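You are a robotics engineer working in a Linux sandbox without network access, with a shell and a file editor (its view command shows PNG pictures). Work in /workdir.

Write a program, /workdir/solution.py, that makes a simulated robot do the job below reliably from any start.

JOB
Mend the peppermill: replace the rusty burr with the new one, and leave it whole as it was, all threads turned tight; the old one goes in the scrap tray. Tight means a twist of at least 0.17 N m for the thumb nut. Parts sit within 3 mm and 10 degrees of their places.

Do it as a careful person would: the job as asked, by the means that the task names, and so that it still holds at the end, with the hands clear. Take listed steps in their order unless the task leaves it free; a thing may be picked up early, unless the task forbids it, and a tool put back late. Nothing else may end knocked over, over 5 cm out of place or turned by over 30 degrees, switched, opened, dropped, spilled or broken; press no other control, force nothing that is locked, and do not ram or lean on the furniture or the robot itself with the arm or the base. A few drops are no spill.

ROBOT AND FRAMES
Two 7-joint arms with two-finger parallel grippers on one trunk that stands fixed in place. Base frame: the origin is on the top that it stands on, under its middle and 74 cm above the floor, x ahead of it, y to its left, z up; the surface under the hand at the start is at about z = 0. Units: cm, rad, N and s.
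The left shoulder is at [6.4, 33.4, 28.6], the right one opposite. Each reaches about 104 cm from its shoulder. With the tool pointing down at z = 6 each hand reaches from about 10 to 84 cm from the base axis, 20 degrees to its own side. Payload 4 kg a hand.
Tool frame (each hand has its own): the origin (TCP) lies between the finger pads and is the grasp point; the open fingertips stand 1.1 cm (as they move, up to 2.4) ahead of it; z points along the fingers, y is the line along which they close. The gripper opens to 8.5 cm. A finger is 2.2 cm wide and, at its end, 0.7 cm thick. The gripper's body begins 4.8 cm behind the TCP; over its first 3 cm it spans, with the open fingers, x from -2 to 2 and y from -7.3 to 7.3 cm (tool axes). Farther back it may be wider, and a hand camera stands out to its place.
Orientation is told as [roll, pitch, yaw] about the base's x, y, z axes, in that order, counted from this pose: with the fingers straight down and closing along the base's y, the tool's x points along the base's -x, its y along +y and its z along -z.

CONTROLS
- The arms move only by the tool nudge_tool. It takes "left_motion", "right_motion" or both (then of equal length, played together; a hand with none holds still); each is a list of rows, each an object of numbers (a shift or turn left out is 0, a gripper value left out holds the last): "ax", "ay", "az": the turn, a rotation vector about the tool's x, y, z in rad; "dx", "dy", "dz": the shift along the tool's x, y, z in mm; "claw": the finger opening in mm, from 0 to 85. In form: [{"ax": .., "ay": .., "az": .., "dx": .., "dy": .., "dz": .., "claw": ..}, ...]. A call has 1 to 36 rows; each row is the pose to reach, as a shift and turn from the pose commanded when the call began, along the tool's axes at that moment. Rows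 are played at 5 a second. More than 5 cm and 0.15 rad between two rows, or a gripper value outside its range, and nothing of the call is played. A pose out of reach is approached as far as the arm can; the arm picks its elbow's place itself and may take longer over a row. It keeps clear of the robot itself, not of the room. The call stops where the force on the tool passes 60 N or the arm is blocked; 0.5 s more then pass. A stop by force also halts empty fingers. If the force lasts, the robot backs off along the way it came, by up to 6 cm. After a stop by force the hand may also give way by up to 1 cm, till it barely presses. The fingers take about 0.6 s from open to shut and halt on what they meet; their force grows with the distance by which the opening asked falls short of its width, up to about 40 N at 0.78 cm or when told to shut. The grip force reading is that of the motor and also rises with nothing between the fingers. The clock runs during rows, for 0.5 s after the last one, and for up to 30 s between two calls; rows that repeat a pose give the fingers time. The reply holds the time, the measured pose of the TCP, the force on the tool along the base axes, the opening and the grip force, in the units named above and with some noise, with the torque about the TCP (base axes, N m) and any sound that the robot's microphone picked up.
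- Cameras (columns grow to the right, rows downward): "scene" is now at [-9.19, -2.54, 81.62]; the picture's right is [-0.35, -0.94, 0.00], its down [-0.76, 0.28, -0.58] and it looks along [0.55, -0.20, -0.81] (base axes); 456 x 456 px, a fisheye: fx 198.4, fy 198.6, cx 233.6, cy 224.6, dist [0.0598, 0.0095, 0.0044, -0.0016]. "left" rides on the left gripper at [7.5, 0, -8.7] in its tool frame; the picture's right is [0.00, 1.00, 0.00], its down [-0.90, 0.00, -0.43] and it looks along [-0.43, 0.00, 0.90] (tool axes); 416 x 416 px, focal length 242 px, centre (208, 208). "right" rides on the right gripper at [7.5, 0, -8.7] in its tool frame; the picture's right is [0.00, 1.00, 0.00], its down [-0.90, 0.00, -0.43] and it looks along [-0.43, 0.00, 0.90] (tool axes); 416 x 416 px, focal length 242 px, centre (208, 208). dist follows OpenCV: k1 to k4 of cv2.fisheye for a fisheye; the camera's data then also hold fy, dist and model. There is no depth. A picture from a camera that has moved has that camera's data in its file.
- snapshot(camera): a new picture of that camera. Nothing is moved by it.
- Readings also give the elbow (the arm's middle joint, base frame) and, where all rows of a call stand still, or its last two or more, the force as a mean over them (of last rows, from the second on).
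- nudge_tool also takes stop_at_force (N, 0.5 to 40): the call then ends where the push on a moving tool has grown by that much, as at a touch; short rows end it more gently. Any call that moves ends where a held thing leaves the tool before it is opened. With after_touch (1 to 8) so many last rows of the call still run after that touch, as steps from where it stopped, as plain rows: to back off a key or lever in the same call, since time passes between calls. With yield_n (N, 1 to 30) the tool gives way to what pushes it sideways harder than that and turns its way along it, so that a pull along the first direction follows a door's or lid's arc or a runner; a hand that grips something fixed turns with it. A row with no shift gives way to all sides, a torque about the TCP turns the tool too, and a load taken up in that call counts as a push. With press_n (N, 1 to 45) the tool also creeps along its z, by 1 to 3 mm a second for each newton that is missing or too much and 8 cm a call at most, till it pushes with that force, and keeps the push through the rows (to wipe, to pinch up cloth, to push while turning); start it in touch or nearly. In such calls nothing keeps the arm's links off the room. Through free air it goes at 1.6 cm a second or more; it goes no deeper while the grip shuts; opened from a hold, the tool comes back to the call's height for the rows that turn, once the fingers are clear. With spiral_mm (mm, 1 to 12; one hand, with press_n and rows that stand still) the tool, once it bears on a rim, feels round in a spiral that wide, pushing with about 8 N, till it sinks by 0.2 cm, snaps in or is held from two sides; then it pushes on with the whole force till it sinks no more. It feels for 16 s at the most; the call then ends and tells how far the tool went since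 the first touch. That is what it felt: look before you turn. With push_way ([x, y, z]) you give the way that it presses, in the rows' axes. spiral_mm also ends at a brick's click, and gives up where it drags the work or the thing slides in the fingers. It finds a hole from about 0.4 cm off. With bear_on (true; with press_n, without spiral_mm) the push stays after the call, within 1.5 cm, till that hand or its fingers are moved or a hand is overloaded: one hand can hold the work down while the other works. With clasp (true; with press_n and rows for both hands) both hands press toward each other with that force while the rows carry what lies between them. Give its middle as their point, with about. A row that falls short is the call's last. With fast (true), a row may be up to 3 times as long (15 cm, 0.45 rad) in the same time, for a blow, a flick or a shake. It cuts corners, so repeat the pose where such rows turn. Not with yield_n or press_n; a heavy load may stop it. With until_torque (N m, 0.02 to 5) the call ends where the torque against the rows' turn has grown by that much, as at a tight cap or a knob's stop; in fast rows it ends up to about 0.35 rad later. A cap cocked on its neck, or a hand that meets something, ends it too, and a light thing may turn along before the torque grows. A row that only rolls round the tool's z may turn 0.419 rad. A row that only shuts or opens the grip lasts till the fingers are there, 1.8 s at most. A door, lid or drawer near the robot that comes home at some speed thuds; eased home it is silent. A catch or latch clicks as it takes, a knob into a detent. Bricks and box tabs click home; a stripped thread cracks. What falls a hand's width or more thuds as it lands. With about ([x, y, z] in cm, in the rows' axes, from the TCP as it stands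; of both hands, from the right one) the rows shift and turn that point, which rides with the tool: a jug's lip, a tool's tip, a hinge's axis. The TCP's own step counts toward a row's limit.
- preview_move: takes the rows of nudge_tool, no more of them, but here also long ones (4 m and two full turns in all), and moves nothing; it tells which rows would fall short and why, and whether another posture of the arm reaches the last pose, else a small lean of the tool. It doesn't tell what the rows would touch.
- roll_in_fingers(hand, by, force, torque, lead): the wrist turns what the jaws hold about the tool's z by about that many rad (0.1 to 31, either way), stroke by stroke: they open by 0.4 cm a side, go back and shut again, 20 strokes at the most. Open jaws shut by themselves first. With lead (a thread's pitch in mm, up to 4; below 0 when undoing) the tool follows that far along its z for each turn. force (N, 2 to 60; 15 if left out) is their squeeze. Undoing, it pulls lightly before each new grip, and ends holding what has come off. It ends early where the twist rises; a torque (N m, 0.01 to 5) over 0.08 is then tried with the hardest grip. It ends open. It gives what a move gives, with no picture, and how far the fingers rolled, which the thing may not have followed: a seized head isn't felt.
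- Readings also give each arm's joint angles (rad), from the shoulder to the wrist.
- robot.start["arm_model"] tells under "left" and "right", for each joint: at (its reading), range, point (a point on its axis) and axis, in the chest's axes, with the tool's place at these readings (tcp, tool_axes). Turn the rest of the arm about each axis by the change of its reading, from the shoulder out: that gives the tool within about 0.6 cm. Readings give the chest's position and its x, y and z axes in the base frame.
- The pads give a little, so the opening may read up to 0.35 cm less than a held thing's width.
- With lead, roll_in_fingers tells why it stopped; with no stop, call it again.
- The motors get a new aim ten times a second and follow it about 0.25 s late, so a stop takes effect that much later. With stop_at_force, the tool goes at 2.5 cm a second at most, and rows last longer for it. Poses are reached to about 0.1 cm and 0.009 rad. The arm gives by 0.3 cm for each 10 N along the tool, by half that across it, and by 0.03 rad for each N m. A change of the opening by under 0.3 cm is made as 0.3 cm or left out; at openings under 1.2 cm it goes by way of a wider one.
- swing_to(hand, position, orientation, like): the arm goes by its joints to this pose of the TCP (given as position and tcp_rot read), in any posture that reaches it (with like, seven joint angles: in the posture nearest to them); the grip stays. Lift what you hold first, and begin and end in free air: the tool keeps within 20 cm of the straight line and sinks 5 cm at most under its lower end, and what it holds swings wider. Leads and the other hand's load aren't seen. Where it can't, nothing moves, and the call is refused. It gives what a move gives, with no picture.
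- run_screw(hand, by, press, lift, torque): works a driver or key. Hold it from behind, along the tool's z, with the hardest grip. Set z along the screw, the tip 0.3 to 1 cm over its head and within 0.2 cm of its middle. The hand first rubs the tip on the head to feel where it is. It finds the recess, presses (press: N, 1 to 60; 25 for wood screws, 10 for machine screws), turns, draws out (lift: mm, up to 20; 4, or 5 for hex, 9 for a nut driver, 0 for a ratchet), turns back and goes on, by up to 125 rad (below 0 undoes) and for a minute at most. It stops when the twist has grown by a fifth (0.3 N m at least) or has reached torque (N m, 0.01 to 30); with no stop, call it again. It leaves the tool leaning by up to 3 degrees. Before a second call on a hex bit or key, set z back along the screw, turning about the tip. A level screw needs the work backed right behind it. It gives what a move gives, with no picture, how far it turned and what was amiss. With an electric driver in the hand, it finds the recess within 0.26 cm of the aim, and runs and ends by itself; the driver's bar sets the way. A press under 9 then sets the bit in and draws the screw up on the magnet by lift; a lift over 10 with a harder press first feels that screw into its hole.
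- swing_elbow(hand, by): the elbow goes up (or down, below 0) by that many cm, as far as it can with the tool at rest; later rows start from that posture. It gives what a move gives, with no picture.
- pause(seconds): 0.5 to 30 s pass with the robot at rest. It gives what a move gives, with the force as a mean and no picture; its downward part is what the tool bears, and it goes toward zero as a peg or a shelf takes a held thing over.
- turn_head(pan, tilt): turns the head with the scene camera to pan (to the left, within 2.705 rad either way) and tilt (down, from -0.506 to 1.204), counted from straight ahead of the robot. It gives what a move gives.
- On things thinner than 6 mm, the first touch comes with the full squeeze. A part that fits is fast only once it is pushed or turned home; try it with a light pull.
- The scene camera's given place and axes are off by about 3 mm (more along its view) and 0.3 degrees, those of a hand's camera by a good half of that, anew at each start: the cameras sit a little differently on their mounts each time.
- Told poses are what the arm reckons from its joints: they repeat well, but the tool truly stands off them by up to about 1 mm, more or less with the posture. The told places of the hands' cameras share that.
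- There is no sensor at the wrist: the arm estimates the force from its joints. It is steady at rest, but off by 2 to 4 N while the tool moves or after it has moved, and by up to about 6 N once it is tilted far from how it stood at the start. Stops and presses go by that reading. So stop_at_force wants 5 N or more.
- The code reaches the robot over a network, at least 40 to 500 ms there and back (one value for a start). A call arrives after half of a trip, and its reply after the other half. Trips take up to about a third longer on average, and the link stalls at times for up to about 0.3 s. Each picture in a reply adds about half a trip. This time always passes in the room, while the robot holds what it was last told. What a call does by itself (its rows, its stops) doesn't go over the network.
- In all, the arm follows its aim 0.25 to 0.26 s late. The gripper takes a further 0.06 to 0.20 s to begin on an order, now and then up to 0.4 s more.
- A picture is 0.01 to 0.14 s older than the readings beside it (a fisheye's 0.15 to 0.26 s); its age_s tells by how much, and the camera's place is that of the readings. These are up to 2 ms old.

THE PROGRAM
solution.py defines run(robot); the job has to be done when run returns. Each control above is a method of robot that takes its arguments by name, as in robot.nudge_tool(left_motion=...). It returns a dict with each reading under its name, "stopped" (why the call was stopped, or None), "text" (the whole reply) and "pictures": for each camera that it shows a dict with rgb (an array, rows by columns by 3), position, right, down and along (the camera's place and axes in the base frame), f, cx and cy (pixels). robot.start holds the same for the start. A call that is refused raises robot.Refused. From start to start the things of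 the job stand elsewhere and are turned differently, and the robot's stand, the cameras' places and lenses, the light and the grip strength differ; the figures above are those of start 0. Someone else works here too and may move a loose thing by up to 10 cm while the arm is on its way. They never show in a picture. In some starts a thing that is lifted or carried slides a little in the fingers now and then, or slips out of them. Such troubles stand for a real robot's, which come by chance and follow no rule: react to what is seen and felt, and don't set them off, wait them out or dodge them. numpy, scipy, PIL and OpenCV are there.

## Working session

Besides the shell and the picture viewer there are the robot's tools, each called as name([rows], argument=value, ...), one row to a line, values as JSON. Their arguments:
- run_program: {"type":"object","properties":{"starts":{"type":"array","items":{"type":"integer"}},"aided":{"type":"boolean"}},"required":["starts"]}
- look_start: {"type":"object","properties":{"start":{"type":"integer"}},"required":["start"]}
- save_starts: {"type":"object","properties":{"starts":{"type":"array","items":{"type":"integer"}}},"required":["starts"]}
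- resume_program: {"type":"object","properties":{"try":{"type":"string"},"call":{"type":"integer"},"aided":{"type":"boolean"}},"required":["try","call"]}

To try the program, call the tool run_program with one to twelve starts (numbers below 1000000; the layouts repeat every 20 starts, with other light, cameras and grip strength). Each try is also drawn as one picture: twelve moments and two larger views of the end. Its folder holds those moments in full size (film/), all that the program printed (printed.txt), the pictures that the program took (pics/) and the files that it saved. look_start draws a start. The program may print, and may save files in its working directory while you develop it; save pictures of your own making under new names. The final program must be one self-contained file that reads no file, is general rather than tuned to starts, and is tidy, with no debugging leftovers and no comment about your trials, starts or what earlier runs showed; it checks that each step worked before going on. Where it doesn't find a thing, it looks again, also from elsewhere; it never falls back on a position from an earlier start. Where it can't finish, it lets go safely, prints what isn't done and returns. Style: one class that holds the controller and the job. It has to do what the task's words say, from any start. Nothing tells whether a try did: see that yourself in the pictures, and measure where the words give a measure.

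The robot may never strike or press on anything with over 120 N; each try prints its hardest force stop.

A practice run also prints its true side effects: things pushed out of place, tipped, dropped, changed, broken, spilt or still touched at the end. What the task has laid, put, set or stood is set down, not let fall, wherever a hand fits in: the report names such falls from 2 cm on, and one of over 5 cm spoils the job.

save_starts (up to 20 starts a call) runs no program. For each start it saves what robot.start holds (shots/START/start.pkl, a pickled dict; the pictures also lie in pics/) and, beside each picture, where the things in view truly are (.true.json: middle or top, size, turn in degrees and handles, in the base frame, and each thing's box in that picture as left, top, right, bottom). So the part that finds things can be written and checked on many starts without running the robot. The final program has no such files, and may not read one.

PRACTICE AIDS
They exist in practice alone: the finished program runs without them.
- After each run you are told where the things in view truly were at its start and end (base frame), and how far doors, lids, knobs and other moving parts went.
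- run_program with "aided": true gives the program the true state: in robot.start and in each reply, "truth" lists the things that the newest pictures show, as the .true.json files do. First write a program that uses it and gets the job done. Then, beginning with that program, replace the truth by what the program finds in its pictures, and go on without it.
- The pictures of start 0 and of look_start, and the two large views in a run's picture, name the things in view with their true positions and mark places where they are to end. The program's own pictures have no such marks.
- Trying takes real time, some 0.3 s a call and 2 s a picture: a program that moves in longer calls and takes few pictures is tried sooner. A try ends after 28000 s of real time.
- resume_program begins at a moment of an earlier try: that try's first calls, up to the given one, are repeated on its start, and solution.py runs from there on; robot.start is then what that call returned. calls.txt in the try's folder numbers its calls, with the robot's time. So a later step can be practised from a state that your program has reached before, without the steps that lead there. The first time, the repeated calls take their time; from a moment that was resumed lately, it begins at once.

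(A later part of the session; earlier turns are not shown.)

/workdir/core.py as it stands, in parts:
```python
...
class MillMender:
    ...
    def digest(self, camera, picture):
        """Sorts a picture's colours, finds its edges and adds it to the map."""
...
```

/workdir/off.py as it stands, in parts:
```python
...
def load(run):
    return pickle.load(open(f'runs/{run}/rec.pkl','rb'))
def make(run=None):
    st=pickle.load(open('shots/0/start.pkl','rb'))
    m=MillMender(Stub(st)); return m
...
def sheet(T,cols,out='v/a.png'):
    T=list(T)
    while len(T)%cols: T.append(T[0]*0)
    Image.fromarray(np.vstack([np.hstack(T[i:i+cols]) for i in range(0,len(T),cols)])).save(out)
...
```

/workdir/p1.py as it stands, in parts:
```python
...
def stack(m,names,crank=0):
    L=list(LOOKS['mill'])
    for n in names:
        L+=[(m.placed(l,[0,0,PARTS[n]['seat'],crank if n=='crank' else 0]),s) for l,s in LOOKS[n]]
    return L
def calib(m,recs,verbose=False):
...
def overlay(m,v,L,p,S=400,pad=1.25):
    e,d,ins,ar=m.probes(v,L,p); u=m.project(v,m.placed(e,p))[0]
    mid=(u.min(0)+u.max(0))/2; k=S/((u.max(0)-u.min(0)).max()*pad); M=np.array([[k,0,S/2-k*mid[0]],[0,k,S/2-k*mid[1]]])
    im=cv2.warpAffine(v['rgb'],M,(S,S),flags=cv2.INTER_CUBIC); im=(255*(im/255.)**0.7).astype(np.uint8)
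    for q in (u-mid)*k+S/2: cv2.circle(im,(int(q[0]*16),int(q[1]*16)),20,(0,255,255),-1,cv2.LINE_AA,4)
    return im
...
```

```bash
cd /workdir && sed -n 330,900p core.py
```

```text
        start = lead[-1] if len(lead) else self.pose(hand)
        goals = sorted(goals, key=lambda goal: goal[1] + abs(goal[0][0][3] - start[3]) / 0.9)
        refusals = 0
        for first in range(0, min(len(goals), 16), 4):
            group = goals[first:first + 4]
            tries = [0] * len(group)
            for index, way in self.ways(hand, start, [(poses[0], cost) for poses, cost in group], claw, load):
                if tries[index] == 3:
                    continue
                poses = group[index][0]
                if self.in_reach(hand, [*lead, *way, *poses[1:]]):
                    return list(way), poses
                self.log('   refused', np.round(way[-1], 1), self.why[:170])
                tries[index] += 1
                refusals += 1
                if min(tries) == 3:
                    break
        return None

    def follow(self, hand, way):
        """Runs through a way's poses; tells whether it got to the end."""
        way = [self.pose(hand), *way]
        corners = [b for a, b, c in zip(way, way[1:], way[2:]) if not np.allclose(b, (a + c) / 2, atol=0.01)]
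        for pose in [*corners, way[-1]]:
            if not np.allclose(pose, self.pose(hand), atol=0.01) and not self.move(hand, pose):
                return False
        return True

    def lift_elbow(self, hand):
        """Keeps the elbow well up, where the arm is out of everything's way."""
        arm = self.wrist(hand, self.pose(hand))
        span = np.linalg.norm(arm)
        spread = math.acos(np.clip((UPPER_ARM ** 2 + span ** 2 - FOREARM ** 2) / (2 * UPPER_ARM * span), -1, 1))
        sag = SHOULDER[2] + UPPER_ARM * math.sin(math.asin(arm[2] / span) + spread) - self.state[hand + '_elbow'][2]
        if sag > 7:
            self.call('swing_elbow', hand=hand, by=float(sag - 1))

    def go_to(self, hand, poses):
        """Brings the hand to the handiest of these poses; tells whether it got to one."""
        load = self.held if hand == self.hand else None
        claw = self.state[hand + '_gripper_width']
        poses = [self.unwind(hand, pose) for pose in poses]
        found = self.find_way(hand, [goal for pose in poses for goal in self.goal(hand, [pose], claw, load)], claw, load)
        return bool(found) and self.follow(hand, found[0])

    def park(self, hand):
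        side = SIDE[hand]
        self.go_to(hand, [(30, side * 48, 40, yaw, 0) for yaw in np.arange(0, math.tau, math.pi / 4)])

    # ---------------------------------------------------------------- pictures

    @staticmethod
    def project(view, points):
        """Pixels (column, row) and depths of points; points behind the camera land far outside."""
        local = (np.asarray(points, float) - view['position']) @ view['frame']
        depth = local[..., 2]
        flat = local[..., :2] / np.maximum(depth, 1e-3)[..., None]
        if 'dist' in view:
            radius = np.maximum(np.linalg.norm(flat, axis=-1, keepdims=True), 1e-9)
            angle = np.arctan(radius)
            flat = flat / radius * angle * (1 + sum(k * angle ** (2 * i + 2) for i, k in enumerate(view['dist'])))
        pixels = flat * [view['f'], view.get('fy', view['f'])] + [view['cx'] - 0.5, view['cy'] - 0.5]
        return np.where(depth[..., None] > 1, pixels, -1e3), depth

    @staticmethod
    def sample(image, pixels, outside=0.0):
        return cv2.remap(image, pixels.astype(np.float32), None, cv2.INTER_LINEAR, borderValue=(outside,) * 4)

    def digest(self, camera, picture):
        """Sorts a picture's colours, finds its edges and adds it to the map."""
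        view = dict(picture, camera=camera, frame=np.array([picture[k] for k in ('right', 'down', 'along')]).T)
        view['position'] = picture['position'] + view['frame'] @ self.lens_shift.get(camera, np.zeros(3))
        log = np.log(cv2.GaussianBlur(picture['rgb'].astype(np.float32), (0, 0), 0.7) + 4)
        red, yellow, light = log[..., 0] - log[..., 1], log[..., 1] - log[..., 2], log.mean(-1)
        warm, hue = red + yellow, red - 0.7 * yellow
        lit = light > math.log(42)
        woody = lit & (warm > 0.47) & (warm < 1.1) & (np.abs(hue) < 0.11)
        wood = [np.median(x[woody]) for x in (warm, hue, light)] if woody.sum() > 3000 else [0.7, 0.0, 4.7]
        warm, hue, light = (x - float(middle) for x, middle in zip((warm, hue, light), wood))

        def ramp(value, low, high):
            return np.clip((value - low) / (high - low), 0, 1)

        grey, rust = ramp(warm, -0.2, -0.35), ramp(hue, 0.1, 0.2) * ramp(hue, 0.58, 0.45)
        view.update(warm=warm, light=light, brass=ramp(0.35 * warm - hue, 0.1, 0.25), rust=rust, grey=grey,
                    red=ramp(hue, 0.35, 0.5), dark=ramp(light, -0.4, -1.0),
                    plinth=np.maximum(grey, rust) * ramp(light, 0.6, 0.3),
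                    wood=ramp(np.abs(warm), 0.3, 0.18) * ramp(np.abs(hue), 0.13, 0.07))
        tones = np.sqrt(cv2.GaussianBlur(picture['rgb'].astype(np.float32), (0, 0), 0.7) + 4) / 5
        tones = np.dstack([tones.mean(-1), 2 * (tones[..., 1] - tones[..., 2]), 3 * (tones[..., 0] - tones[..., 1])])
        slope = cv2.Scharr(tones, -1, 1, 0, scale=1 / 32) + 1j * cv2.Scharr(tones, -1, 0, 1, scale=1 / 32)
        size = np.linalg.norm(slope, axis=-1)
        edge = (slope ** 2).sum(-1) / ((size + 1e-4) * (size + 0.1))
        view['edge'] = np.dstack([edge.real, edge.imag]).astype(np.float32)
        if camera in SIDE and not self.held and view['position'][2] > 28 and all(
                np.linalg.norm(view['position'] - place) > 6 for place in self.charted):
            self.charted.append(view['position'])
            self.chart(view, lit)
        return view

    @staticmethod
    def placed(points, poses):
        """A thing's points in the room, for one pose of it or many."""
        poses = np.asarray(poses, float)[..., None, :]
        c, s = np.cos(poses[..., 3]), np.sin(poses[..., 3])
        x, y, z = points.T
        return np.stack([c * x - s * y + poses[..., 0], s * x + c * y + poses[..., 1], z + poses[..., 2]], -1)

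    def probes(self, view, lumps, pose):
        """Where a thing at a pose shows its edges and its colours, as points in its own frame.

        Gives the edges' points and directions, and for each stuff the points that show it and those that must not.
        """
        edges, directions, inside, around, hulls = [], [], {}, {}, []
        across = self.placed(view['frame'].T[:2], [0, 0, 0, -pose[3]])

        def in_sight(points, margin):
            pixels = self.project(view, self.placed(points, pose))[0]
            keep = ((pixels > 1) & (pixels < len(view['rgb']) - 2)).all(1)
            for corners, normals in hulls:
                keep &= ((pixels[:, None] - corners) * normals).sum(-1).max(1) > margin
            return keep

        for lump, stuff in sorted(lumps, key=lambda item: -item[0][:, 2].max()):
            pixels, depth = self.project(view, self.placed(lump, pose))
            order = cv2.convexHull(pixels.astype(np.float32), returnPoints=False)[:, 0]
            if depth.min() < 2 or len(order) < 3:
                continue
            order = np.append(order, order[0])
            sides = np.diff(pixels[order], axis=0)
            lengths = np.linalg.norm(sides, axis=1) + 1e-9
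            normals = sides[:, ::-1] * [1, -1] / lengths[:, None]
            run = np.append(0, np.cumsum(lengths))
            marks = np.linspace(0, run[-1], int(np.clip(run[-1] / 3, 6, 60)), endpoint=False)
            rim = np.stack([np.interp(marks, run, column) for column in lump[order].T], -1)
            outward = normals[np.searchsorted(run, marks, 'right') - 1]
            keep = in_sight(rim, 1.0)
            edges.append(rim[keep])
            directions.append(np.arctan2(outward[keep, 1], outward[keep, 0]))
            if stuff:
                points = np.vstack([rim - 0.22 * outward @ across, (rim + rim.mean(0))[::2] / 2])[::2]
                inside.setdefault(stuff, []).append(points[in_sight(points, 0.3)])
            around.setdefault(None, []).append((rim + 0.45 * outward @ across)[::2])
            hulls.append((pixels[order[:-1]], normals))
        if not hulls:
            return None
        around = np.vstack(around[None])
        return np.vstack(edges), np.concatenate(directions), {k: np.vstack(v) for k, v in inside.items()}, around[in_sight(around, 1.0)]

    def match(self, view, probes, pose, poses, sharp):
        """How well a thing at each of the poses fits a picture, from 0 to 1: by its edges, or by its colours."""
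        def read(key, points):
            return self.sample(view[key], self.project(view, self.placed(points, poses))[0])

        edges, directions, inside, around = probes
        if sharp:
            if len(edges) < 8:
                return np.zeros(len(poses))
            turn = 2 * directions
            return (read('edge', edges) * np.stack([np.cos(turn), np.sin(turn)], -1)).sum(-1).mean(-1)
        inside = {stuff: points for stuff, points in inside.items() if len(points)}
        if not inside or not len(around):
            return np.zeros(len(poses))
        shown = np.mean([read(stuff, points).mean(-1) for stuff, points in inside.items()], 0)
        return shown * (1 - np.max([read(stuff, around).mean(-1) for stuff in inside if stuff != 'dark'], 0))

    def refine(self, views, lumps, pose, reach):
        """The pose within reach (x, y, z, yaw) at which a thing's edges fit the pictures best, and how well."""
        pose, reach = np.array(pose, float), np.array(reach, float)
        count = {1: 12, 2: 8, 3: 5, 4: 3}[np.count_nonzero(reach)]
        for _ in range(3):
            poses = pose + np.array(list(itertools.product(*[np.linspace(-r, r, 2 * count + 1) if r else [0] for r in reach])))
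            scores = np.zeros(len(poses))
            for view in views:
                probes = self.probes(view, lumps, pose)
                if probes:
                    scores += self.match(view, probes, pose, poses, True) / len(views)
            pose, reach, count = poses[scores.argmax()], reach * 1.5 / count, min(count, 4)
        return pose, scores.max()

    def chart(self, view, lit):
        """Lays a picture on the table's plane and adds it to the map."""
        pixels = self.project(view, self.ground)[0]
        warm, light = (self.sample(view[key], pixels, 9.0) for key in ('warm', 'light'))
        lit = self.sample(lit.astype(np.float32), pixels) > 0.9
        wood = cv2.erode(((np.abs(warm) < 0.27) & (np.abs(light) < 0.7)).astype(np.float32), np.ones((3, 3)))

        def smooth(image, sigma):
            return cv2.GaussianBlur(image * wood, (0, 0), sigma) / np.maximum(cv2.GaussianBlur(wood, (0, 0), sigma), 1e-3)

        grain = smooth(light, 0.7) - smooth(light, 2.5)
        grain *= wood / np.sqrt(smooth(grain ** 2, 5) + 1e-5)
        for key, image in (('pale', lit & (warm < -0.27)), ('wood', wood), ('grain', grain), ('grain squared', grain ** 2)):
            self.tally[key] += image
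        self.maps = None

    def look(self, camera):
        return self.digest(camera, self.robot.snapshot(camera=camera)['pictures'][camera])

    def survey(self):
        """Looks over the whole table with both hands."""
        for camera, picture in self.robot.start['pictures'].items():
            self.digest(camera, picture)
        for hand in sorted(SIDE, key=lambda h: -SIDE[h] * self.pose(h)[1]):
            side = SIDE[hand]
            twists = (0.6, math.pi) if self.pose(hand)[3] - self.bearing(hand, self.pose(hand)) < math.pi \
                else (math.tau - 0.6, math.pi)
            for (x, y), twist in zip(((50, 30), (32, 24)), twists):
                spot = np.array([x, side * y, 38, 0, 0], float)
                spot[3] = self.bearing(hand, spot) + twist
                if self.go_to(hand, [spot]):
                    self.look(hand)

    # ---------------------------------------------------------------- where to grip and where to put

    def tool_pose(self, hand, where, yaw, tilt, offset):
        """The pose that has a part, held at this offset in the tool's frame, at a place."""
        pose = np.array([0, 0, 0, yaw, tilt], float)
        pose[:3] = where[:3] - self.axes(pose) @ offset
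        return self.unwind(hand, pose)

    def grip_pose(self, hand, name, where, yaw):
        part = PARTS[name]
        offset = self.axes([0, 0, 0, 0, part['tilt']]).T @ [part['back'], 0, -part['grip']]
        return self.tool_pose(hand, where, yaw, part['tilt'], offset)

    def on_mill(self, name):
        return self.things[name][2] > 5 and np.linalg.norm(self.things[name][:2] - self.things['mill'][:2]) < 2

    def goal(self, hand, poses, claw, load, ignore=(), cost=0.0):
        """A goal of the planner, if the hand has room at each of its poses: as a list of one, else empty."""
        track = np.linspace(poses[0], poses[-1], 6)
        if self.overreach(hand, track).max() > 0:
            return []
        gap = self.clearance(track, claw, load, ignore).min()
        return [(poses, cost + self.strain(hand, track).max() + 2.5 * max(0, 3.5 - gap))] if gap > 0.8 else []

    def grip_goals(self, hand, name):
        part, where = PARTS[name], self.things[name]
        mounted = self.on_mill(name)
        ignore = [name] + [n for n in self.things if mounted and (n == 'mill' or n in PARTS and self.on_mill(n))]
        goals = []
        for turn in np.arange(0, math.tau, math.pi if name == 'crank' else math.pi / 8):
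            grip = self.grip_pose(hand, name, where, where[3] - turn)
            top = max(where[2] + part['height'], SHAFT_TOP if mounted else 0)
            hover = self.raised(grip, top + (5.5 if part['tilt'] else 6.5) - grip[2])
            cost = 0.0
            if name == 'nut' and mounted:
                cost = abs(grip[3] - self.bearing(hand, grip) - math.pi)
            goals += self.goal(hand, [hover, grip], part['claw'], None, ignore, cost)
        return goals

    def put_goals(self, hand, load, target):
        """The ways to put a held part on the mill, in the tray or on a free spot of the table."""
        name = load['name']
        part, goals = PARTS[name], []
        yaws = np.arange(0, math.tau, math.pi / 8)
        if target == 'mill':
            seat = np.array([*self.things['mill'][:2], part['seat']])
            ignore = ['mill'] + [n for n in PARTS if n in self.things and self.on_mill(n)]
            home = self.home_yaw.get(name, 0.0) + self.things['mill'][3] - load['turn']
            for turn in [0] if name == 'crank' else yaws:
                pose = self.tool_pose(hand, seat, home + turn, part['tilt'], load['offset'])
                cost = 20.0 * (turn > 0 and name in ('barrel', 'cover'))
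                if name == 'nut':
                    cost = 2 * abs(pose[3] - self.bearing(hand, pose) - math.pi - 1)
                hover = self.raised(pose, SHAFT_TOP + 2.5 - part['seat'])
                goals += self.goal(hand, [hover, pose], part['claw'], load, ignore, cost)
        elif target == 'tray':
            tray = self.things['tray']
            for yaw, short in itertools.product(yaws, (0, 1.5)):
                where = [tray[0] - short * math.cos(yaw), tray[1] - short * math.sin(yaw), 0.4]
                pose = self.tool_pose(hand, where, yaw, part['tilt'], load['offset'])
                goals += self.goal(hand, [self.raised(pose, 5), pose], part['claw'], load, ['tray'], 2 * short)
        else:
            for spot, cost in self.free_spots(hand, name):
                options = []
                for yaw in yaws[::2]:
                    knob = spot + KNOB_REACH * np.array([math.cos(yaw + load['turn']), math.sin(yaw + load['turn'])])
                    if name != 'crank' or self.room_at(knob) > 3.5:
                        pose = self.tool_pose(hand, [*spot, 0], yaw, part['tilt'], load['offset'])
                        options += self.goal(hand, [self.raised(pose, 4), pose], part['claw'] + 0.6, load, [], cost)
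                goals += sorted(options, key=lambda goal: goal[1] + abs(goal[0][0][3] - self.yaw[hand]) / 0.9)[:2]
        return goals

    def room_at(self, points, skip=None):
        """How much bare table lies round points."""
        room = self.on_map(1, np.atleast_2d(points))
        known = [solid for name in self.things if name != skip and not (self.held and name == self.held['name'])
                 for solid in self.solids(name)]
        for solid in STAND + known:
            if solid.bottom < 10:
                room = np.minimum(room, self.beside(solid, np.atleast_2d(points)))
        return room

    def free_spots(self, hand, name):
        """Spots on the bare table, near the mill and out of the way of the burr and the tray, with their costs."""
        points = self.ground[::3, ::3, :2].reshape(-1, 2)
        room = self.room_at(points, name) - PARTS[name]['radius']
        from_mill = np.linalg.norm(points - self.things['mill'][:2], axis=1)
        from_shoulder = np.linalg.norm(points - SHOULDER[:2] * [1, SIDE[hand]], axis=1)
        cost = from_mill / 8 + 1.2 * np.maximum(5.5 - room, 0) + 0.4 * np.maximum(9 - self.on_map(0, points), 0)
        cost += 0.4 * np.maximum(np.abs(from_shoulder - 50) - 14, 0) + 0.3 * np.maximum(from_mill - 28, 0)
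        for other in ('new burr', 'tray'):
            keep_off = 21 if name == 'barrel' else 14
            cost += 0.5 * np.maximum(keep_off - np.linalg.norm(points - self.things[other][:2], axis=1), 0)
        cost[(room < 2.2) | (from_shoulder < 27) | (from_shoulder > 70)] = np.inf
        spots = []
        while len(spots) < 16 and np.isfinite(cost.min()):
            best = cost.argmin()
            spots.append((points[best], cost[best]))
            cost[np.linalg.norm(points - points[best], axis=1) < 3.5] = np.inf
        return spots

    def load_of(self, name, pose):
        """How a part lies in a hand that grips it at a pose."""
        where = self.things[name]
        return dict(name=name, offset=self.axes(pose).T @ (where[:3] - pose[:3]), turn=where[3] - pose[3])

    def lifted(self, name, grip):
        return self.raised(grip, SHAFT_TOP + 2.5 - self.things[name][2] if self.on_mill(name) else 4)

    def plan_fetch(self, name, target):
        """Chooses a hand and a grip that serve both for taking a part and for putting it down."""
        for hand in sorted(SIDE, key=lambda h: h != self.hand):
            goals = self.grip_goals(hand, name)
            if goals and hand != self.hand:
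                self.park(self.hand)
                self.hand = hand
            for _ in range(3):
                found = self.find_way(hand, goals, WIDE)
                if not found:
                    break
                way, (_, grip) = found
                load = self.load_of(name, grip)
                lead = [*way, grip, self.lifted(name, grip)]
                if self.find_way(hand, self.put_goals(hand, load, target), PARTS[name]['width'], load, lead):
                    return way, grip
                goals = [goal for goal in goals if goal[0][1] is not grip]
        return None

    # ---------------------------------------------------------------- taking and putting

    def feel_down(self, to, force=6.0, step=0.45):
        """Sinks gently till the hand touches something or its TCP is at this height; gives the height reached."""
        pose = self.pose(self.hand)
        self.move(self.hand, self.raised(pose, to - pose[2]), step=step, stop_at_force=force)
        return self.state[self.hand + '_position'][2]

    def rise(self, by, step=3.0, **options):
        return self.move(self.hand, self.raised(self.pose(self.hand), by), step=step, **options)

    def holding(self):
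        """Whether the fingers still have the part; forgets it if not."""
        if self.held and abs(self.state[self.hand + '_gripper_width'] - PARTS[self.held['name']]['width']) > 0.6:
            self.log('LOST', self.held['name'])
            self.held = None
        return self.held is not None

    def take(self, name, target):
        """Grips a part where it is and lifts it; tells whether it is in the hand."""
        part = PARTS[name]
        plan = self.plan_fetch(name, target)
        if not plan:
            raise RuntimeError(f'neither hand finds a way to move the {name}')
        hand, (way, grip) = self.hand, plan
        if self.claw[hand] < WIDE - 0.1:
            self.set_claw(hand, WIDE)
        if not self.follow(hand, way):
            return False
        self.lift_elbow(hand)
        expected = self.things[name].copy()
        if not self.spot(name) or np.linalg.norm((self.things[name] - expected)[:3]) > 1.2:
            return False
        swing = math.remainder(self.things[name][3] - expected[3], math.tau) if name == 'crank' else 0
        if abs(swing) > 0.3:
            return False
        grip = self.grip_pose(hand, name, self.things[name], grip[3] + swing)
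        above = self.things[name][2] + part['height'] + 3.2
        if part['tilt'] and self.on_mill(name):
            above = SHAFT_TOP + 3.5
        self.move(hand, self.raised(grip, above - grip[2]), step=1.5, claw=part['claw'])
        if part['tilt']:
            self.feel_down(grip[2] + 0.4, force=9)
            floor = self.feel_down(grip[2] - 0.6, force=5, step=0.12)
            arrived = abs(floor + 0.2 - grip[2]) < 0.45
            self.rise(floor + 0.2 - self.pose(hand)[2])
        else:
            arrived = self.feel_down(grip[2], force=9) < grip[2] + 0.25
        if arrived and name == 'nut' and self.on_mill(name):
            self.unscrew()
        elif arrived:
            self.set_claw(hand, 0)
        if arrived:
            place = self.measured(hand)[0]
            self.held = self.load_of(name, np.array([*place, *self.pose(hand)[3:]]))
            self.held['offset'][1] = 0
            if name == 'nut':
                self.held['offset'][2] = part['grip']
            self.gripped(name)
        if not self.holding():
            self.set_claw(hand, part['claw'] + 0.8)
            self.rise(above + 3 - self.pose(hand)[2])
            return False
        self.move(hand, self.lifted(name, self.pose(hand)), step=1.0)
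        self.lifted_hook(name)
        return self.holding()

    def bring(self, target):
        """Carries the held part to hang over its target; gives the pose to put it down at, or None."""
        for _ in range(4):
            goals = self.put_goals(self.hand, self.held, target)
            found = self.find_way(self.hand, goals, self.state[self.hand + '_gripper_width'], self.held)
            if not found:
                return None
            way, (_, pose) = found
            arrived = self.follow(self.hand, way)
            if not self.holding():
                return None
            self.lift_elbow(self.hand)
            if arrived and self.target_in_place(target):
                return pose
        return None

    def release(self):
        """Lets go of the part where it stands, and backs off upward."""
        name, hand = self.held['name'], self.hand
        place, frame = self.measured(hand)
        self.things[name] = np.array([*(place + frame @ self.held['offset']), self.pose(hand)[3] + self.held['turn']])
        self.held = None
        part = PARTS[name]
        self.set_claw(hand, part['claw'])
        self.released(name)
        top = max(self.things[name][2] + part['height'], SHAFT_TOP if self.on_mill(name) else 0)
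        self.rise(top + 3.5 - place[2], step=1.5)
        self.rise(3, claw=WIDE)

    def set_down(self, target):
        name = self.held['name']
        pose = self.bring(target)
        if pose is None:
            return False
        self.rise(pose[2] + 2.0 - self.pose(self.hand)[2])
        self.feel_down(pose[2] - 1.0, step=0.3)
        if not self.holding():
            return False
        self.release()
        return self.spot(name)

    def mount(self):
        """Threads the held part onto the shaft and lets it go on its seat."""
        name, hand = self.held['name'], self.hand
        if self.bring('mill') is None:
            return False
        seat = np.array([*self.things['mill'][:2], PARTS[name]['seat']])
        pose = self.tool_pose(hand, seat, *self.pose(hand)[3:], self.held['offset'])
        rest = pose[2] + (0.6 if name == 'nut' else 0)
        self.move(hand, self.raised(pose, SHAFT_TOP + 1.0 - seat[2]), step=1.0)
        height = self.feel_down(rest - 0.6, force=5)
        for _ in range(3):
            if height < rest + 0.3 or not self.holding():
                break
            way = self.aim[hand][1].T @ [0, 0, -1]
            self.call('nudge_tool', **{hand + '_motion': [{}] * 2}, press_n=6, spiral_mm=4, push_way=way.tolist())
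            self.resync(hand)
            height = self.feel_down(rest - 0.6, force=5)
        self.log('MOUNT', name, round(height - rest, 2))
        if not self.holding():
            return False
        if name == 'nut':
            self.tighten()
        self.release()
        return self.spot(name) and abs(self.things[name][2] - seat[2]) < 0.25

    def roll(self, to, pitch=0.0):
        """Rolls the upright hand to a yaw, rising or sinking with a thread; gives the angle turned."""
        pose = self.pose(self.hand)
        turn = to - pose[3]
        steps = np.linspace(0, -turn, 2 + int(abs(turn) / 0.4))[1:]
        rows = [dict(az=float(step), dz=float(10 * pitch * step / math.tau)) for step in steps]
        reply = self.call('nudge_tool', **{self.hand + '_motion': rows})
        end = pose + [0, 0, pitch * turn / math.tau, turn, 0]
        self.aim[self.hand], self.yaw[self.hand] = (end[:3], self.axes(end)), to
        if reply['stopped']:
            self.resync(self.hand)
        return self.yaw[self.hand] - pose[3]

    def stroke(self, way, length, grip):
        """Turns the thumb nut with a fresh grip: off if way is 1, on if it is -1."""
        end = self.bearing(self.hand, self.pose(self.hand)) + math.pi + way * STROKE / 2
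        self.set_claw(self.hand, PARTS['nut']['width'] + 1.1)
        self.roll(end - way * min(length, STROKE))
        self.set_claw(self.hand, grip)
        self.engaged -= self.roll(end, PITCH)

    def unscrew(self):
        """Turns the thumb nut off until a light pull lifts it."""
        for _ in range(16):
            if self.engaged > -0.3:
                self.stroke(1, STROKE, 0)
                continue
            self.set_claw(self.hand, 0)
            rest = self.pose(self.hand)
            if self.rise(0.8, step=0.2, stop_at_force=12):
                self.engaged = -1.0
                return
            self.move(self.hand, rest)
            self.engaged = 0.0
        raise RuntimeError('the thumb nut does not come off')

    def tighten(self):
        """Runs the thumb nut down lightly, then turns it tight and tries it once more."""
        nut = PARTS['nut']
        self.engaged = -self.roll(self.yaw[self.hand] - 2.0, PITCH)
        self.set_claw(self.hand, nut['width'] + 1.1)
        height = nut['seat'] + nut['grip'] + PITCH * (THREAD - self.engaged) / math.tau
        self.move(self.hand, [*self.things['mill'][:2], height + 0.1, self.yaw[self.hand], 0])
        while self.engaged < THREAD - 2.5:
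            self.stroke(-1, THREAD - 1.5 - self.engaged, nut['width'] - 0.35)
        self.set_claw(self.hand, nut['width'] + 1.1)
        self.roll(self.yaw[self.hand] + STROKE * 0.75)
        self.engaged, tight = THREAD, 0
        for _ in range(7):
            reply = self.call('roll_in_fingers', hand=self.hand, by=1.0 if tight else 10.0, force=20.0,
                              lead=10 * PITCH, torque=0.33)
            self.resync(self.hand)
            self.tightened()
            tight += bool(reply['stopped']) or bool(tight)
            if tight == 2:
                return True
        return False

    def transfer(self, name, target):
        self.log('TRANSFER', name, target)
        for _ in range(6):
            if self.take(name, target) and (self.mount() if target == 'mill' else self.set_down(target)):
                return
            if self.held:
                raise RuntimeError(f'no way to bring the {name} to the {target}')
            self.search(name)
        raise RuntimeError(f'the {name} did not get to the {target}')

    def mend(self):
        self.survey()
        self.find_mill()
        self.find_loose()
        for name in ('nut', 'crank', 'cover', 'barrel'):
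            self.transfer(name, 'table')
        self.transfer('old burr', 'tray')
        for name in ('new burr', 'barrel', 'cover', 'crank', 'nut'):
            self.transfer(name, 'mill')
        self.park(self.hand)

    def log(self, *words):
        pass
```

```bash
cd /workdir && cat dev.py ex1.py ed.py off.py ds.py p1.py
```

```text
import json, time
TRUE = {'nut': 'thumb nut', 'crank': 'mill crank', 'cover': 'domed cover', 'barrel': 'mill barrel', 'old burr': 'rusty burr',
        'new burr': 'new burr', 'mill': 'pepper mill base', 'tray': 'scrap tray'}


class Dev(MillMender):
    def __init__(self, robot):
        self.record = []
        self.file = open('log.txt', 'w')
        self.known = {}
        self.tag = 'start'
        if 'left_position' not in robot.start:
            robot.start = dict(robot.pause(seconds=0.5), pictures={})
        self.note(robot.start)
        super().__init__(robot)

    def note(self, reply):
        T = reply.get('truth') or []
        T = T if isinstance(T, list) else T.get('things', [])
        self.now = T
        for t in T:
            o = self.known.get(t['name'])
            mine = getattr(self, 'busy', None)
            if o and hasattr(self, 'state') and t['name'] in TRUE.values() and t['name'] != TRUE.get(mine) and np.linalg.norm(np.subtract(o['centre'], t['centre'])) > 0.8:
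                self.log('SHIFTED', t['name'], o['centre'], '->', t['centre'], o['yaw'], t['yaw'], 'tilt', t.get('tilt'))
            self.known[t['name']] = t

    def log(self, *words):
        print('%6.1f' % self.state['t'], *words, file=self.file, flush=True)

    def call(self, control, **a):
        rep = super().call(control, **a)
        self.note(rep)
        h = a.get('hand') or ('left' if 'left_motion' in a else 'right')
        if control != 'turn_head':
            extra = [ln for ln in rep['text'].split('\n') if not ln.startswith(('left_', 'right_', 't:', 'chest', 'head pan', 'stopped')) and 'joints allow' not in ln]
            o = {k: v for k, v in a.items() if not k.endswith('motion') and k != 'hand'}
            self.log('  .', control[:5], h[0], o or '', rep[h + '_position'], rep[h + '_tcp_rot'], 'F', rep[h + '_ft_force'], 'w', rep[h + '_gripper_width'],
                     'q', np.round(rep[h + '_joint angles'], 1).tolist(), 'e', np.round(rep[h + '_elbow']).tolist(), (rep['stopped'] or '').replace('stopped in row','').replace('the force on the tool changed by as much as was asked','TOUCH').split('; the comm')[0][:110], *[e[:150] for e in extra], self.inhand())
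        return rep

    def look(self, camera):
        rep = self.robot.snapshot(camera=camera)
        self.note(rep)
        return self.digest(camera, rep['pictures'][camera])

    def digest(self, camera, picture):
        h = camera if camera in SIDE else 'right'
        self.record.append(dict(camera=camera, tag=self.tag, picture=picture, truth=self.now, t=self.state['t'], held=self.held and dict(self.held), hand=self.hand,
                                tcp=self.measured(h), width=self.state[h + '_gripper_width'], things={k: np.array(v) for k, v in self.things.items()}))
        return super().digest(camera, picture)

    def true(self, name):
        t = self.known.get(TRUE[name])
        if name == 'mill' and not t:
            t = self.known.get('mill crank')
            yaw = math.radians(t['yaw'])
            return np.array([t['centre'][0] - 3.72 * math.cos(yaw), t['centre'][1] - 3.72 * math.sin(yaw), 0, yaw])
        if name == 'tray' and not t:
            t = self.known.get('mill scrap')
            return np.array([*t['top'][:2], 0, math.radians(t['yaw'])])
        if not t:
            return None
        yaw = math.radians(t['yaw'])
        p = np.array([*t['centre'][:2], t['foot_top_z'][0], yaw])
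        if name == 'crank':
            r = 3.72 + 0.032 * t['tilt']
            p[:2] -= r * np.array([math.cos(yaw), math.sin(yaw)])
            p[2] += 0.14 * t['tilt']
        return p

    def save(self):
        import pickle
        pickle.dump(self.record, open('rec.pkl', 'wb'))

    def inhand(self):
        if not getattr(self, 'held', None):
            return ''
        t = [t for t in self.now if t['name'] == TRUE[self.held['name']]]
        if not t:
            return '[?]'
        p, R = self.measured(self.hand)
        return '[in hand %s tilt %s]' % (np.round(R.T @ (self.true(self.held['name'])[:3] - p) - self.held['offset'], 2).tolist(), t[0]['tilt'])


class Aided(Dev):
    def find_mill(self):
        self.things['mill'] = mill = self.true('mill')
        for n in ('nut', 'crank', 'cover', 'barrel', 'old burr'):
            self.things[n] = np.array([*mill[:2], PARTS[n]['seat'], mill[3]])
        self.hand = hand = 'left' if mill[1] > 10 else 'right'
        self.park('left' if hand == 'right' else 'right')
        self.tag = 'mill'
        for k in (0, 1, 2, 3):
            p = np.array([*mill[:2], 31.5, 0, 0])
            p[3] = self.bearing(hand, p) + math.pi / 4 * (1 + 2 * k)
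            if self.go_to(hand, [p]):
                self.look(hand)

    def find_loose(self):
        for n in ('new burr', 'tray'):
            self.things[n] = self.true(n)

    def spot(self, name):
        self.tag = 'spot ' + name
        self.look(self.hand)
        before = self.things[name].copy()
        self.things[name] = self.true(name)
        self.things['mill'] = self.true('mill')
        t = self.known[TRUE[name]]
        if self.on_mill(name) and name == 'crank' and abs(self.things[name][2] - 18.5) < 0.4:
            self.things[name][2] = 18.5
        self.log('SPOT', name, np.round(self.things[name], 2), 'was', np.round(before, 2), 'tilt', t['tilt'], 'mill', np.round(self.things['mill'], 2))
        return True

    def search(self, name):
        self.tag = 'search ' + name
        if self.pose(self.hand)[2] < 20:
            self.rise(20 - self.pose(self.hand)[2])
        self.set_claw(self.hand, WIDE)
        self.call('pause', seconds=1)
        self.look('scene')
        self.spot(name)
        if self.known[TRUE[name]]['tilt'] > 20:
            raise RuntimeError('toppled ' + name)

    def gripped(self, name):
        if 'burr' in name or name == 'crank':
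            self.tag = 'gripped ' + name
            self.look(self.hand)

    def lifted_hook(self, name):
        pass

    def released(self, name):
        if 'burr' in name:
            self.tag = 'released ' + name
            self.look(self.hand)

    def tightened(self):
        self.tag = 'tight'
        self.look(self.hand)
        self.log('TIGHT', self.known['thumb nut']['yaw'], self.known['thumb nut']['centre'])

    def tighten(self):
        self.tag = 'touch'
        self.look(self.hand)
        self.log('TIGHT from', self.known['thumb nut']['yaw'], self.known['thumb nut']['centre'])
        return super().tighten()

    def transfer(self, name, target):
        self.busy = name
        super().transfer(name, target)

    def target_in_place(self, target):
        name = self.held['name']
        self.tag = 'over %s %s' % (target, name)
        self.look(self.hand)
        self.log('OVER', target, self.inhand())
        p, R = self.measured(self.hand)
        self.held['offset'] = R.T @ (self.true(name)[:3] - p)
        if target != 'table':
            before, self.things[target] = self.things[target], self.true(target)
            if np.linalg.norm((before - self.things[target])[:2]) > 0.5:
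                self.log('MOVED', target, before, self.things[target])
                return False
        return True


def run(robot):
    m = Aided(robot)
    t0 = time.time()
    try:
        m.mend()
        print('done')
    except RuntimeError as e:
        print('FAILED', e)
    finally:
        m.save()
        print('real', round(time.time() - t0))
class Ed:
    def __init__(s,f): s.f=f; s.s=open(f).read()
    def rep(s,a,b):
        assert s.s.count(a)==1,(s.s.count(a),a); s.s=s.s.replace(a,b)
    def cut(s,a,b,new):
        i=s.s.index(a); j=s.s.index(b,i) if b else len(s.s); s.s=s.s[:i]+new+s.s[j:]
    def save(s): open(s.f,'w').write(s.s)
import pickle, numpy as np, cv2, sys, math
from PIL import Image
from core import *
class Stub:
    Refused=Exception
    def __init__(s,start): s.start=start
    def preview_move(s,**k): return {'text':'ok'}
def load(run):
    return pickle.load(open(f'runs/{run}/rec.pkl','rb'))
def make(run=None):
    st=pickle.load(open('shots/0/start.pkl','rb'))
    m=MillMender(Stub(st)); return m
TRUE = {'nut': 'thumb nut', 'crank': 'mill crank', 'cover': 'domed cover', 'barrel': 'mill barrel', 'old burr': 'rusty burr',
        'new burr': 'new burr', 'mill': 'pepper mill base', 'tray': 'scrap tray'}
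def true(recs,name):
    known={}
    for r in recs:
        for t in r['truth']: known[t['name']]=t
    t=known.get(TRUE[name])
    if name=='mill' and not t:
        t=known.get('mill crank'); yaw=math.radians(t['yaw']); return np.array([t['centre'][0]-3.72*math.cos(yaw),t['centre'][1]-3.72*math.sin(yaw),0,yaw])
    if name=='tray' and not t:
        t=known.get('mill scrap'); return np.array([*t['top'][:2],0,math.radians(t['yaw'])])
    if not t: return None
    yaw=math.radians(t['yaw']); p=np.array([*t['centre'][:2],t['foot_top_z'][0],yaw])
    if name=='crank':
        p[:2]-=(3.72+0.032*t['tilt'])*np.array([math.cos(yaw),math.sin(yaw)]); p[2]+=0.14*t['tilt']
    return p
def draw(m):
    D,B=m.table_maps(); im=np.zeros(D.shape+(3,),np.uint8)
    im[B>0]=(70,110,50); im[B>4]=(90,160,70); im[D==0]=(250,220,40)
    for s in STAND+[s for n in m.things for s in m.solids(n)]:
        im[np.abs(m.beside(s,m.ground))<0.25]=255
    return im[::-1,::-1].copy()
def sheet(T,cols,out='v/a.png'):
    T=list(T)
    while len(T)%cols: T.append(T[0]*0)
    Image.fromarray(np.vstack([np.hstack(T[i:i+cols]) for i in range(0,len(T),cols)])).save(out)
if __name__=='__main__':
    T=[]
    for run in sys.argv[1:]:
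        recs=load(run); m=make()
        for r in recs: m.digest(r['camera'],r['picture'])
        for n in ('mill','tray','new burr'): m.things[n]=true(recs,n)
        T.append(draw(m))
    sheet(T,4)
from off import *
import glob,os
def runs(pat='0[12][0-9]_start*'):
    return [os.path.basename(os.path.dirname(f)) for f in sorted(glob.glob(f'runs/{pat}/rec.pkl'))]
def tr(r,name):
    """true pose in this very record, or None"""
    if not any(t['name']==TRUE[name] for t in r['truth']): return None
    return true([r],name)
def lathe(profile,n=24):
    a=np.arange(n)*math.tau/n
    return np.array([(r*math.cos(t),r*math.sin(t),z) for r,z in profile for t in a])
def box(x0,x1,h,z0,z1): return np.array([(x,y,z) for x in (x0,x1) for y in (-h,h) for z in (z0,z1)],float)
def put(l,p):
    c,s=math.cos(p[3]),math.sin(p[3]); return l@np.array([[c,s,0],[-s,c,0],[0,0,1]])+p[:3]
from ds import *
import time
def stack(m,names,crank=0):
    L=list(LOOKS['mill'])
    for n in names:
        L+=[(m.placed(l,[0,0,PARTS[n]['seat'],crank if n=='crank' else 0]),s) for l,s in LOOKS[n]]
    return L
def calib(m,recs,verbose=False):
    R=[r for r in recs if r['tag']=='mill']; h=R[0]['camera']; t=true(recs[:12],'mill')
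    m.held=True; m.lens_shift={}
    V=[m.digest(h,r['picture']) for r in R]; L=stack(m,('nut','crank','cover','barrel'))
    F=[m.refine([v],L,t,(0.6,0.6,0,0.03)) for v in V]
    A=np.vstack([np.hstack([np.eye(2),-r['tcp'][1][:2,:2]]) for r in R]); b=np.concatenate([f[0][:2] for f in F])
    x=np.linalg.lstsq(A,b,rcond=None)[0]
    m.lens_shift[h]=V[0]['frame'].T@R[0]['tcp'][1][:,:2]@x[2:]
    if verbose: print(len(R),'mill err',np.round(x[:2]-t[:2],2),'shift',np.round(x[2:],2),'res',np.round(np.abs(A@x-b).max(),2),'yaw',np.round([math.degrees(f[0][3]-t[3]) for f in F],1),'sc',np.round([f[1] for f in F],2))
    return np.array([*x[:2],0,np.mean([f[0][3] for f in F])])
def overlay(m,v,L,p,S=400,pad=1.25):
    e,d,ins,ar=m.probes(v,L,p); u=m.project(v,m.placed(e,p))[0]
    mid=(u.min(0)+u.max(0))/2; k=S/((u.max(0)-u.min(0)).max()*pad); M=np.array([[k,0,S/2-k*mid[0]],[0,k,S/2-k*mid[1]]])
    im=cv2.warpAffine(v['rgb'],M,(S,S),flags=cv2.INTER_CUBIC); im=(255*(im/255.)**0.7).astype(np.uint8)
    for q in (u-mid)*k+S/2: cv2.circle(im,(int(q[0]*16),int(q[1]*16)),20,(0,255,255),-1,cv2.LINE_AA,4)
    return im
if __name__=='__main__':
    for run in runs('022_*')+runs('019_start2*')+runs('016_*'):
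        recs=load(run); m=make(); t0=time.time(); print(run,end=' '); calib(m,recs,True)
    print(time.time()-t0)
```

```bash
cd /workdir && cat > p2.py <<'E'
from p1 import *
T=[]
for run in ('022_start102','022_start104','022_start117'):
    recs=load(run); m=make(); p=calib(m,recs,True)
    R=[r for r in recs if r['tag']=='mill']; L=stack(m,('nut','crank','cover','barrel'))
    for r in R[:3]:
        v=m.digest(r['camera'],r['picture']); T.append(overlay(m,v,L,p))
sheet(T,3)
print([ (r['tag'],r['camera']) for r in recs])
E
python p2.py
```

```text
4 mill err [-0.18  0.14] shift [-0.1   0.04] res 0.1 yaw [ 0.6  0.9 -0.7  1.4] sc [0.5  0.5  0.45 0.46]
4 mill err [0.27 0.02] shift [0.17 0.  ] res 0.06 yaw [0.6 1.2 0.5 0.2] sc [0.49 0.49 0.51 0.52]
4 mill err [-0.18 -0.  ] shift [-0.34  0.12] res 0.06 yaw [-0.4  0.   0.4  1.3] sc [0.54 0.52 0.5  0.5 ]
[('start', 'scene'), ('start', 'right'), ('start', 'left'), ('start', 'left'), ('start', 'left'), ('start', 'right'), ('start', 'right'), ('mill', 'right'), ('mill', 'right'), ('mill', 'right'), ('mill', 'right'), ('spot nut', 'right'), ('over table nut', 'right'), ('spot nut', 'right'), ('spot crank', 'right'), ('gripped crank', 'right'), ('over table crank', 'right'), ('spot crank', 'right'), ('spot cover', 'right'), ('over table cover', 'right'), ('spot cover', 'right'), ('spot barrel', 'right'), ('over table barrel', 'right'), ('spot barrel', 'right'), ('spot old burr', 'right'), ('gripped old burr', 'right'), ('over tray old burr', 'right'), ('released old burr', 'right'), ('spot old burr', 'right'), ('spot new burr', 'right'), ('gripped new burr', 'right'), ('over mill new burr', 'right'), ('released new burr', 'right'), ('spot new burr', 'right'), ('spot barrel', 'right'), ('over mill barrel', 'right'), ('spot barrel',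 'right'), ('spot cover', 'right'), ('over mill cover', 'right'), ('spot cover', 'right'), ('spot crank', 'right'), ('gripped crank', 'right'), ('over mill crank', 'right'), ('spot crank', 'right'), ('spot nut', 'right'), ('over mill nut', 'right'), ('touch', 'right'), ('tight', 'right'), ('tight', 'right'), ('spot nut', 'right')]
```

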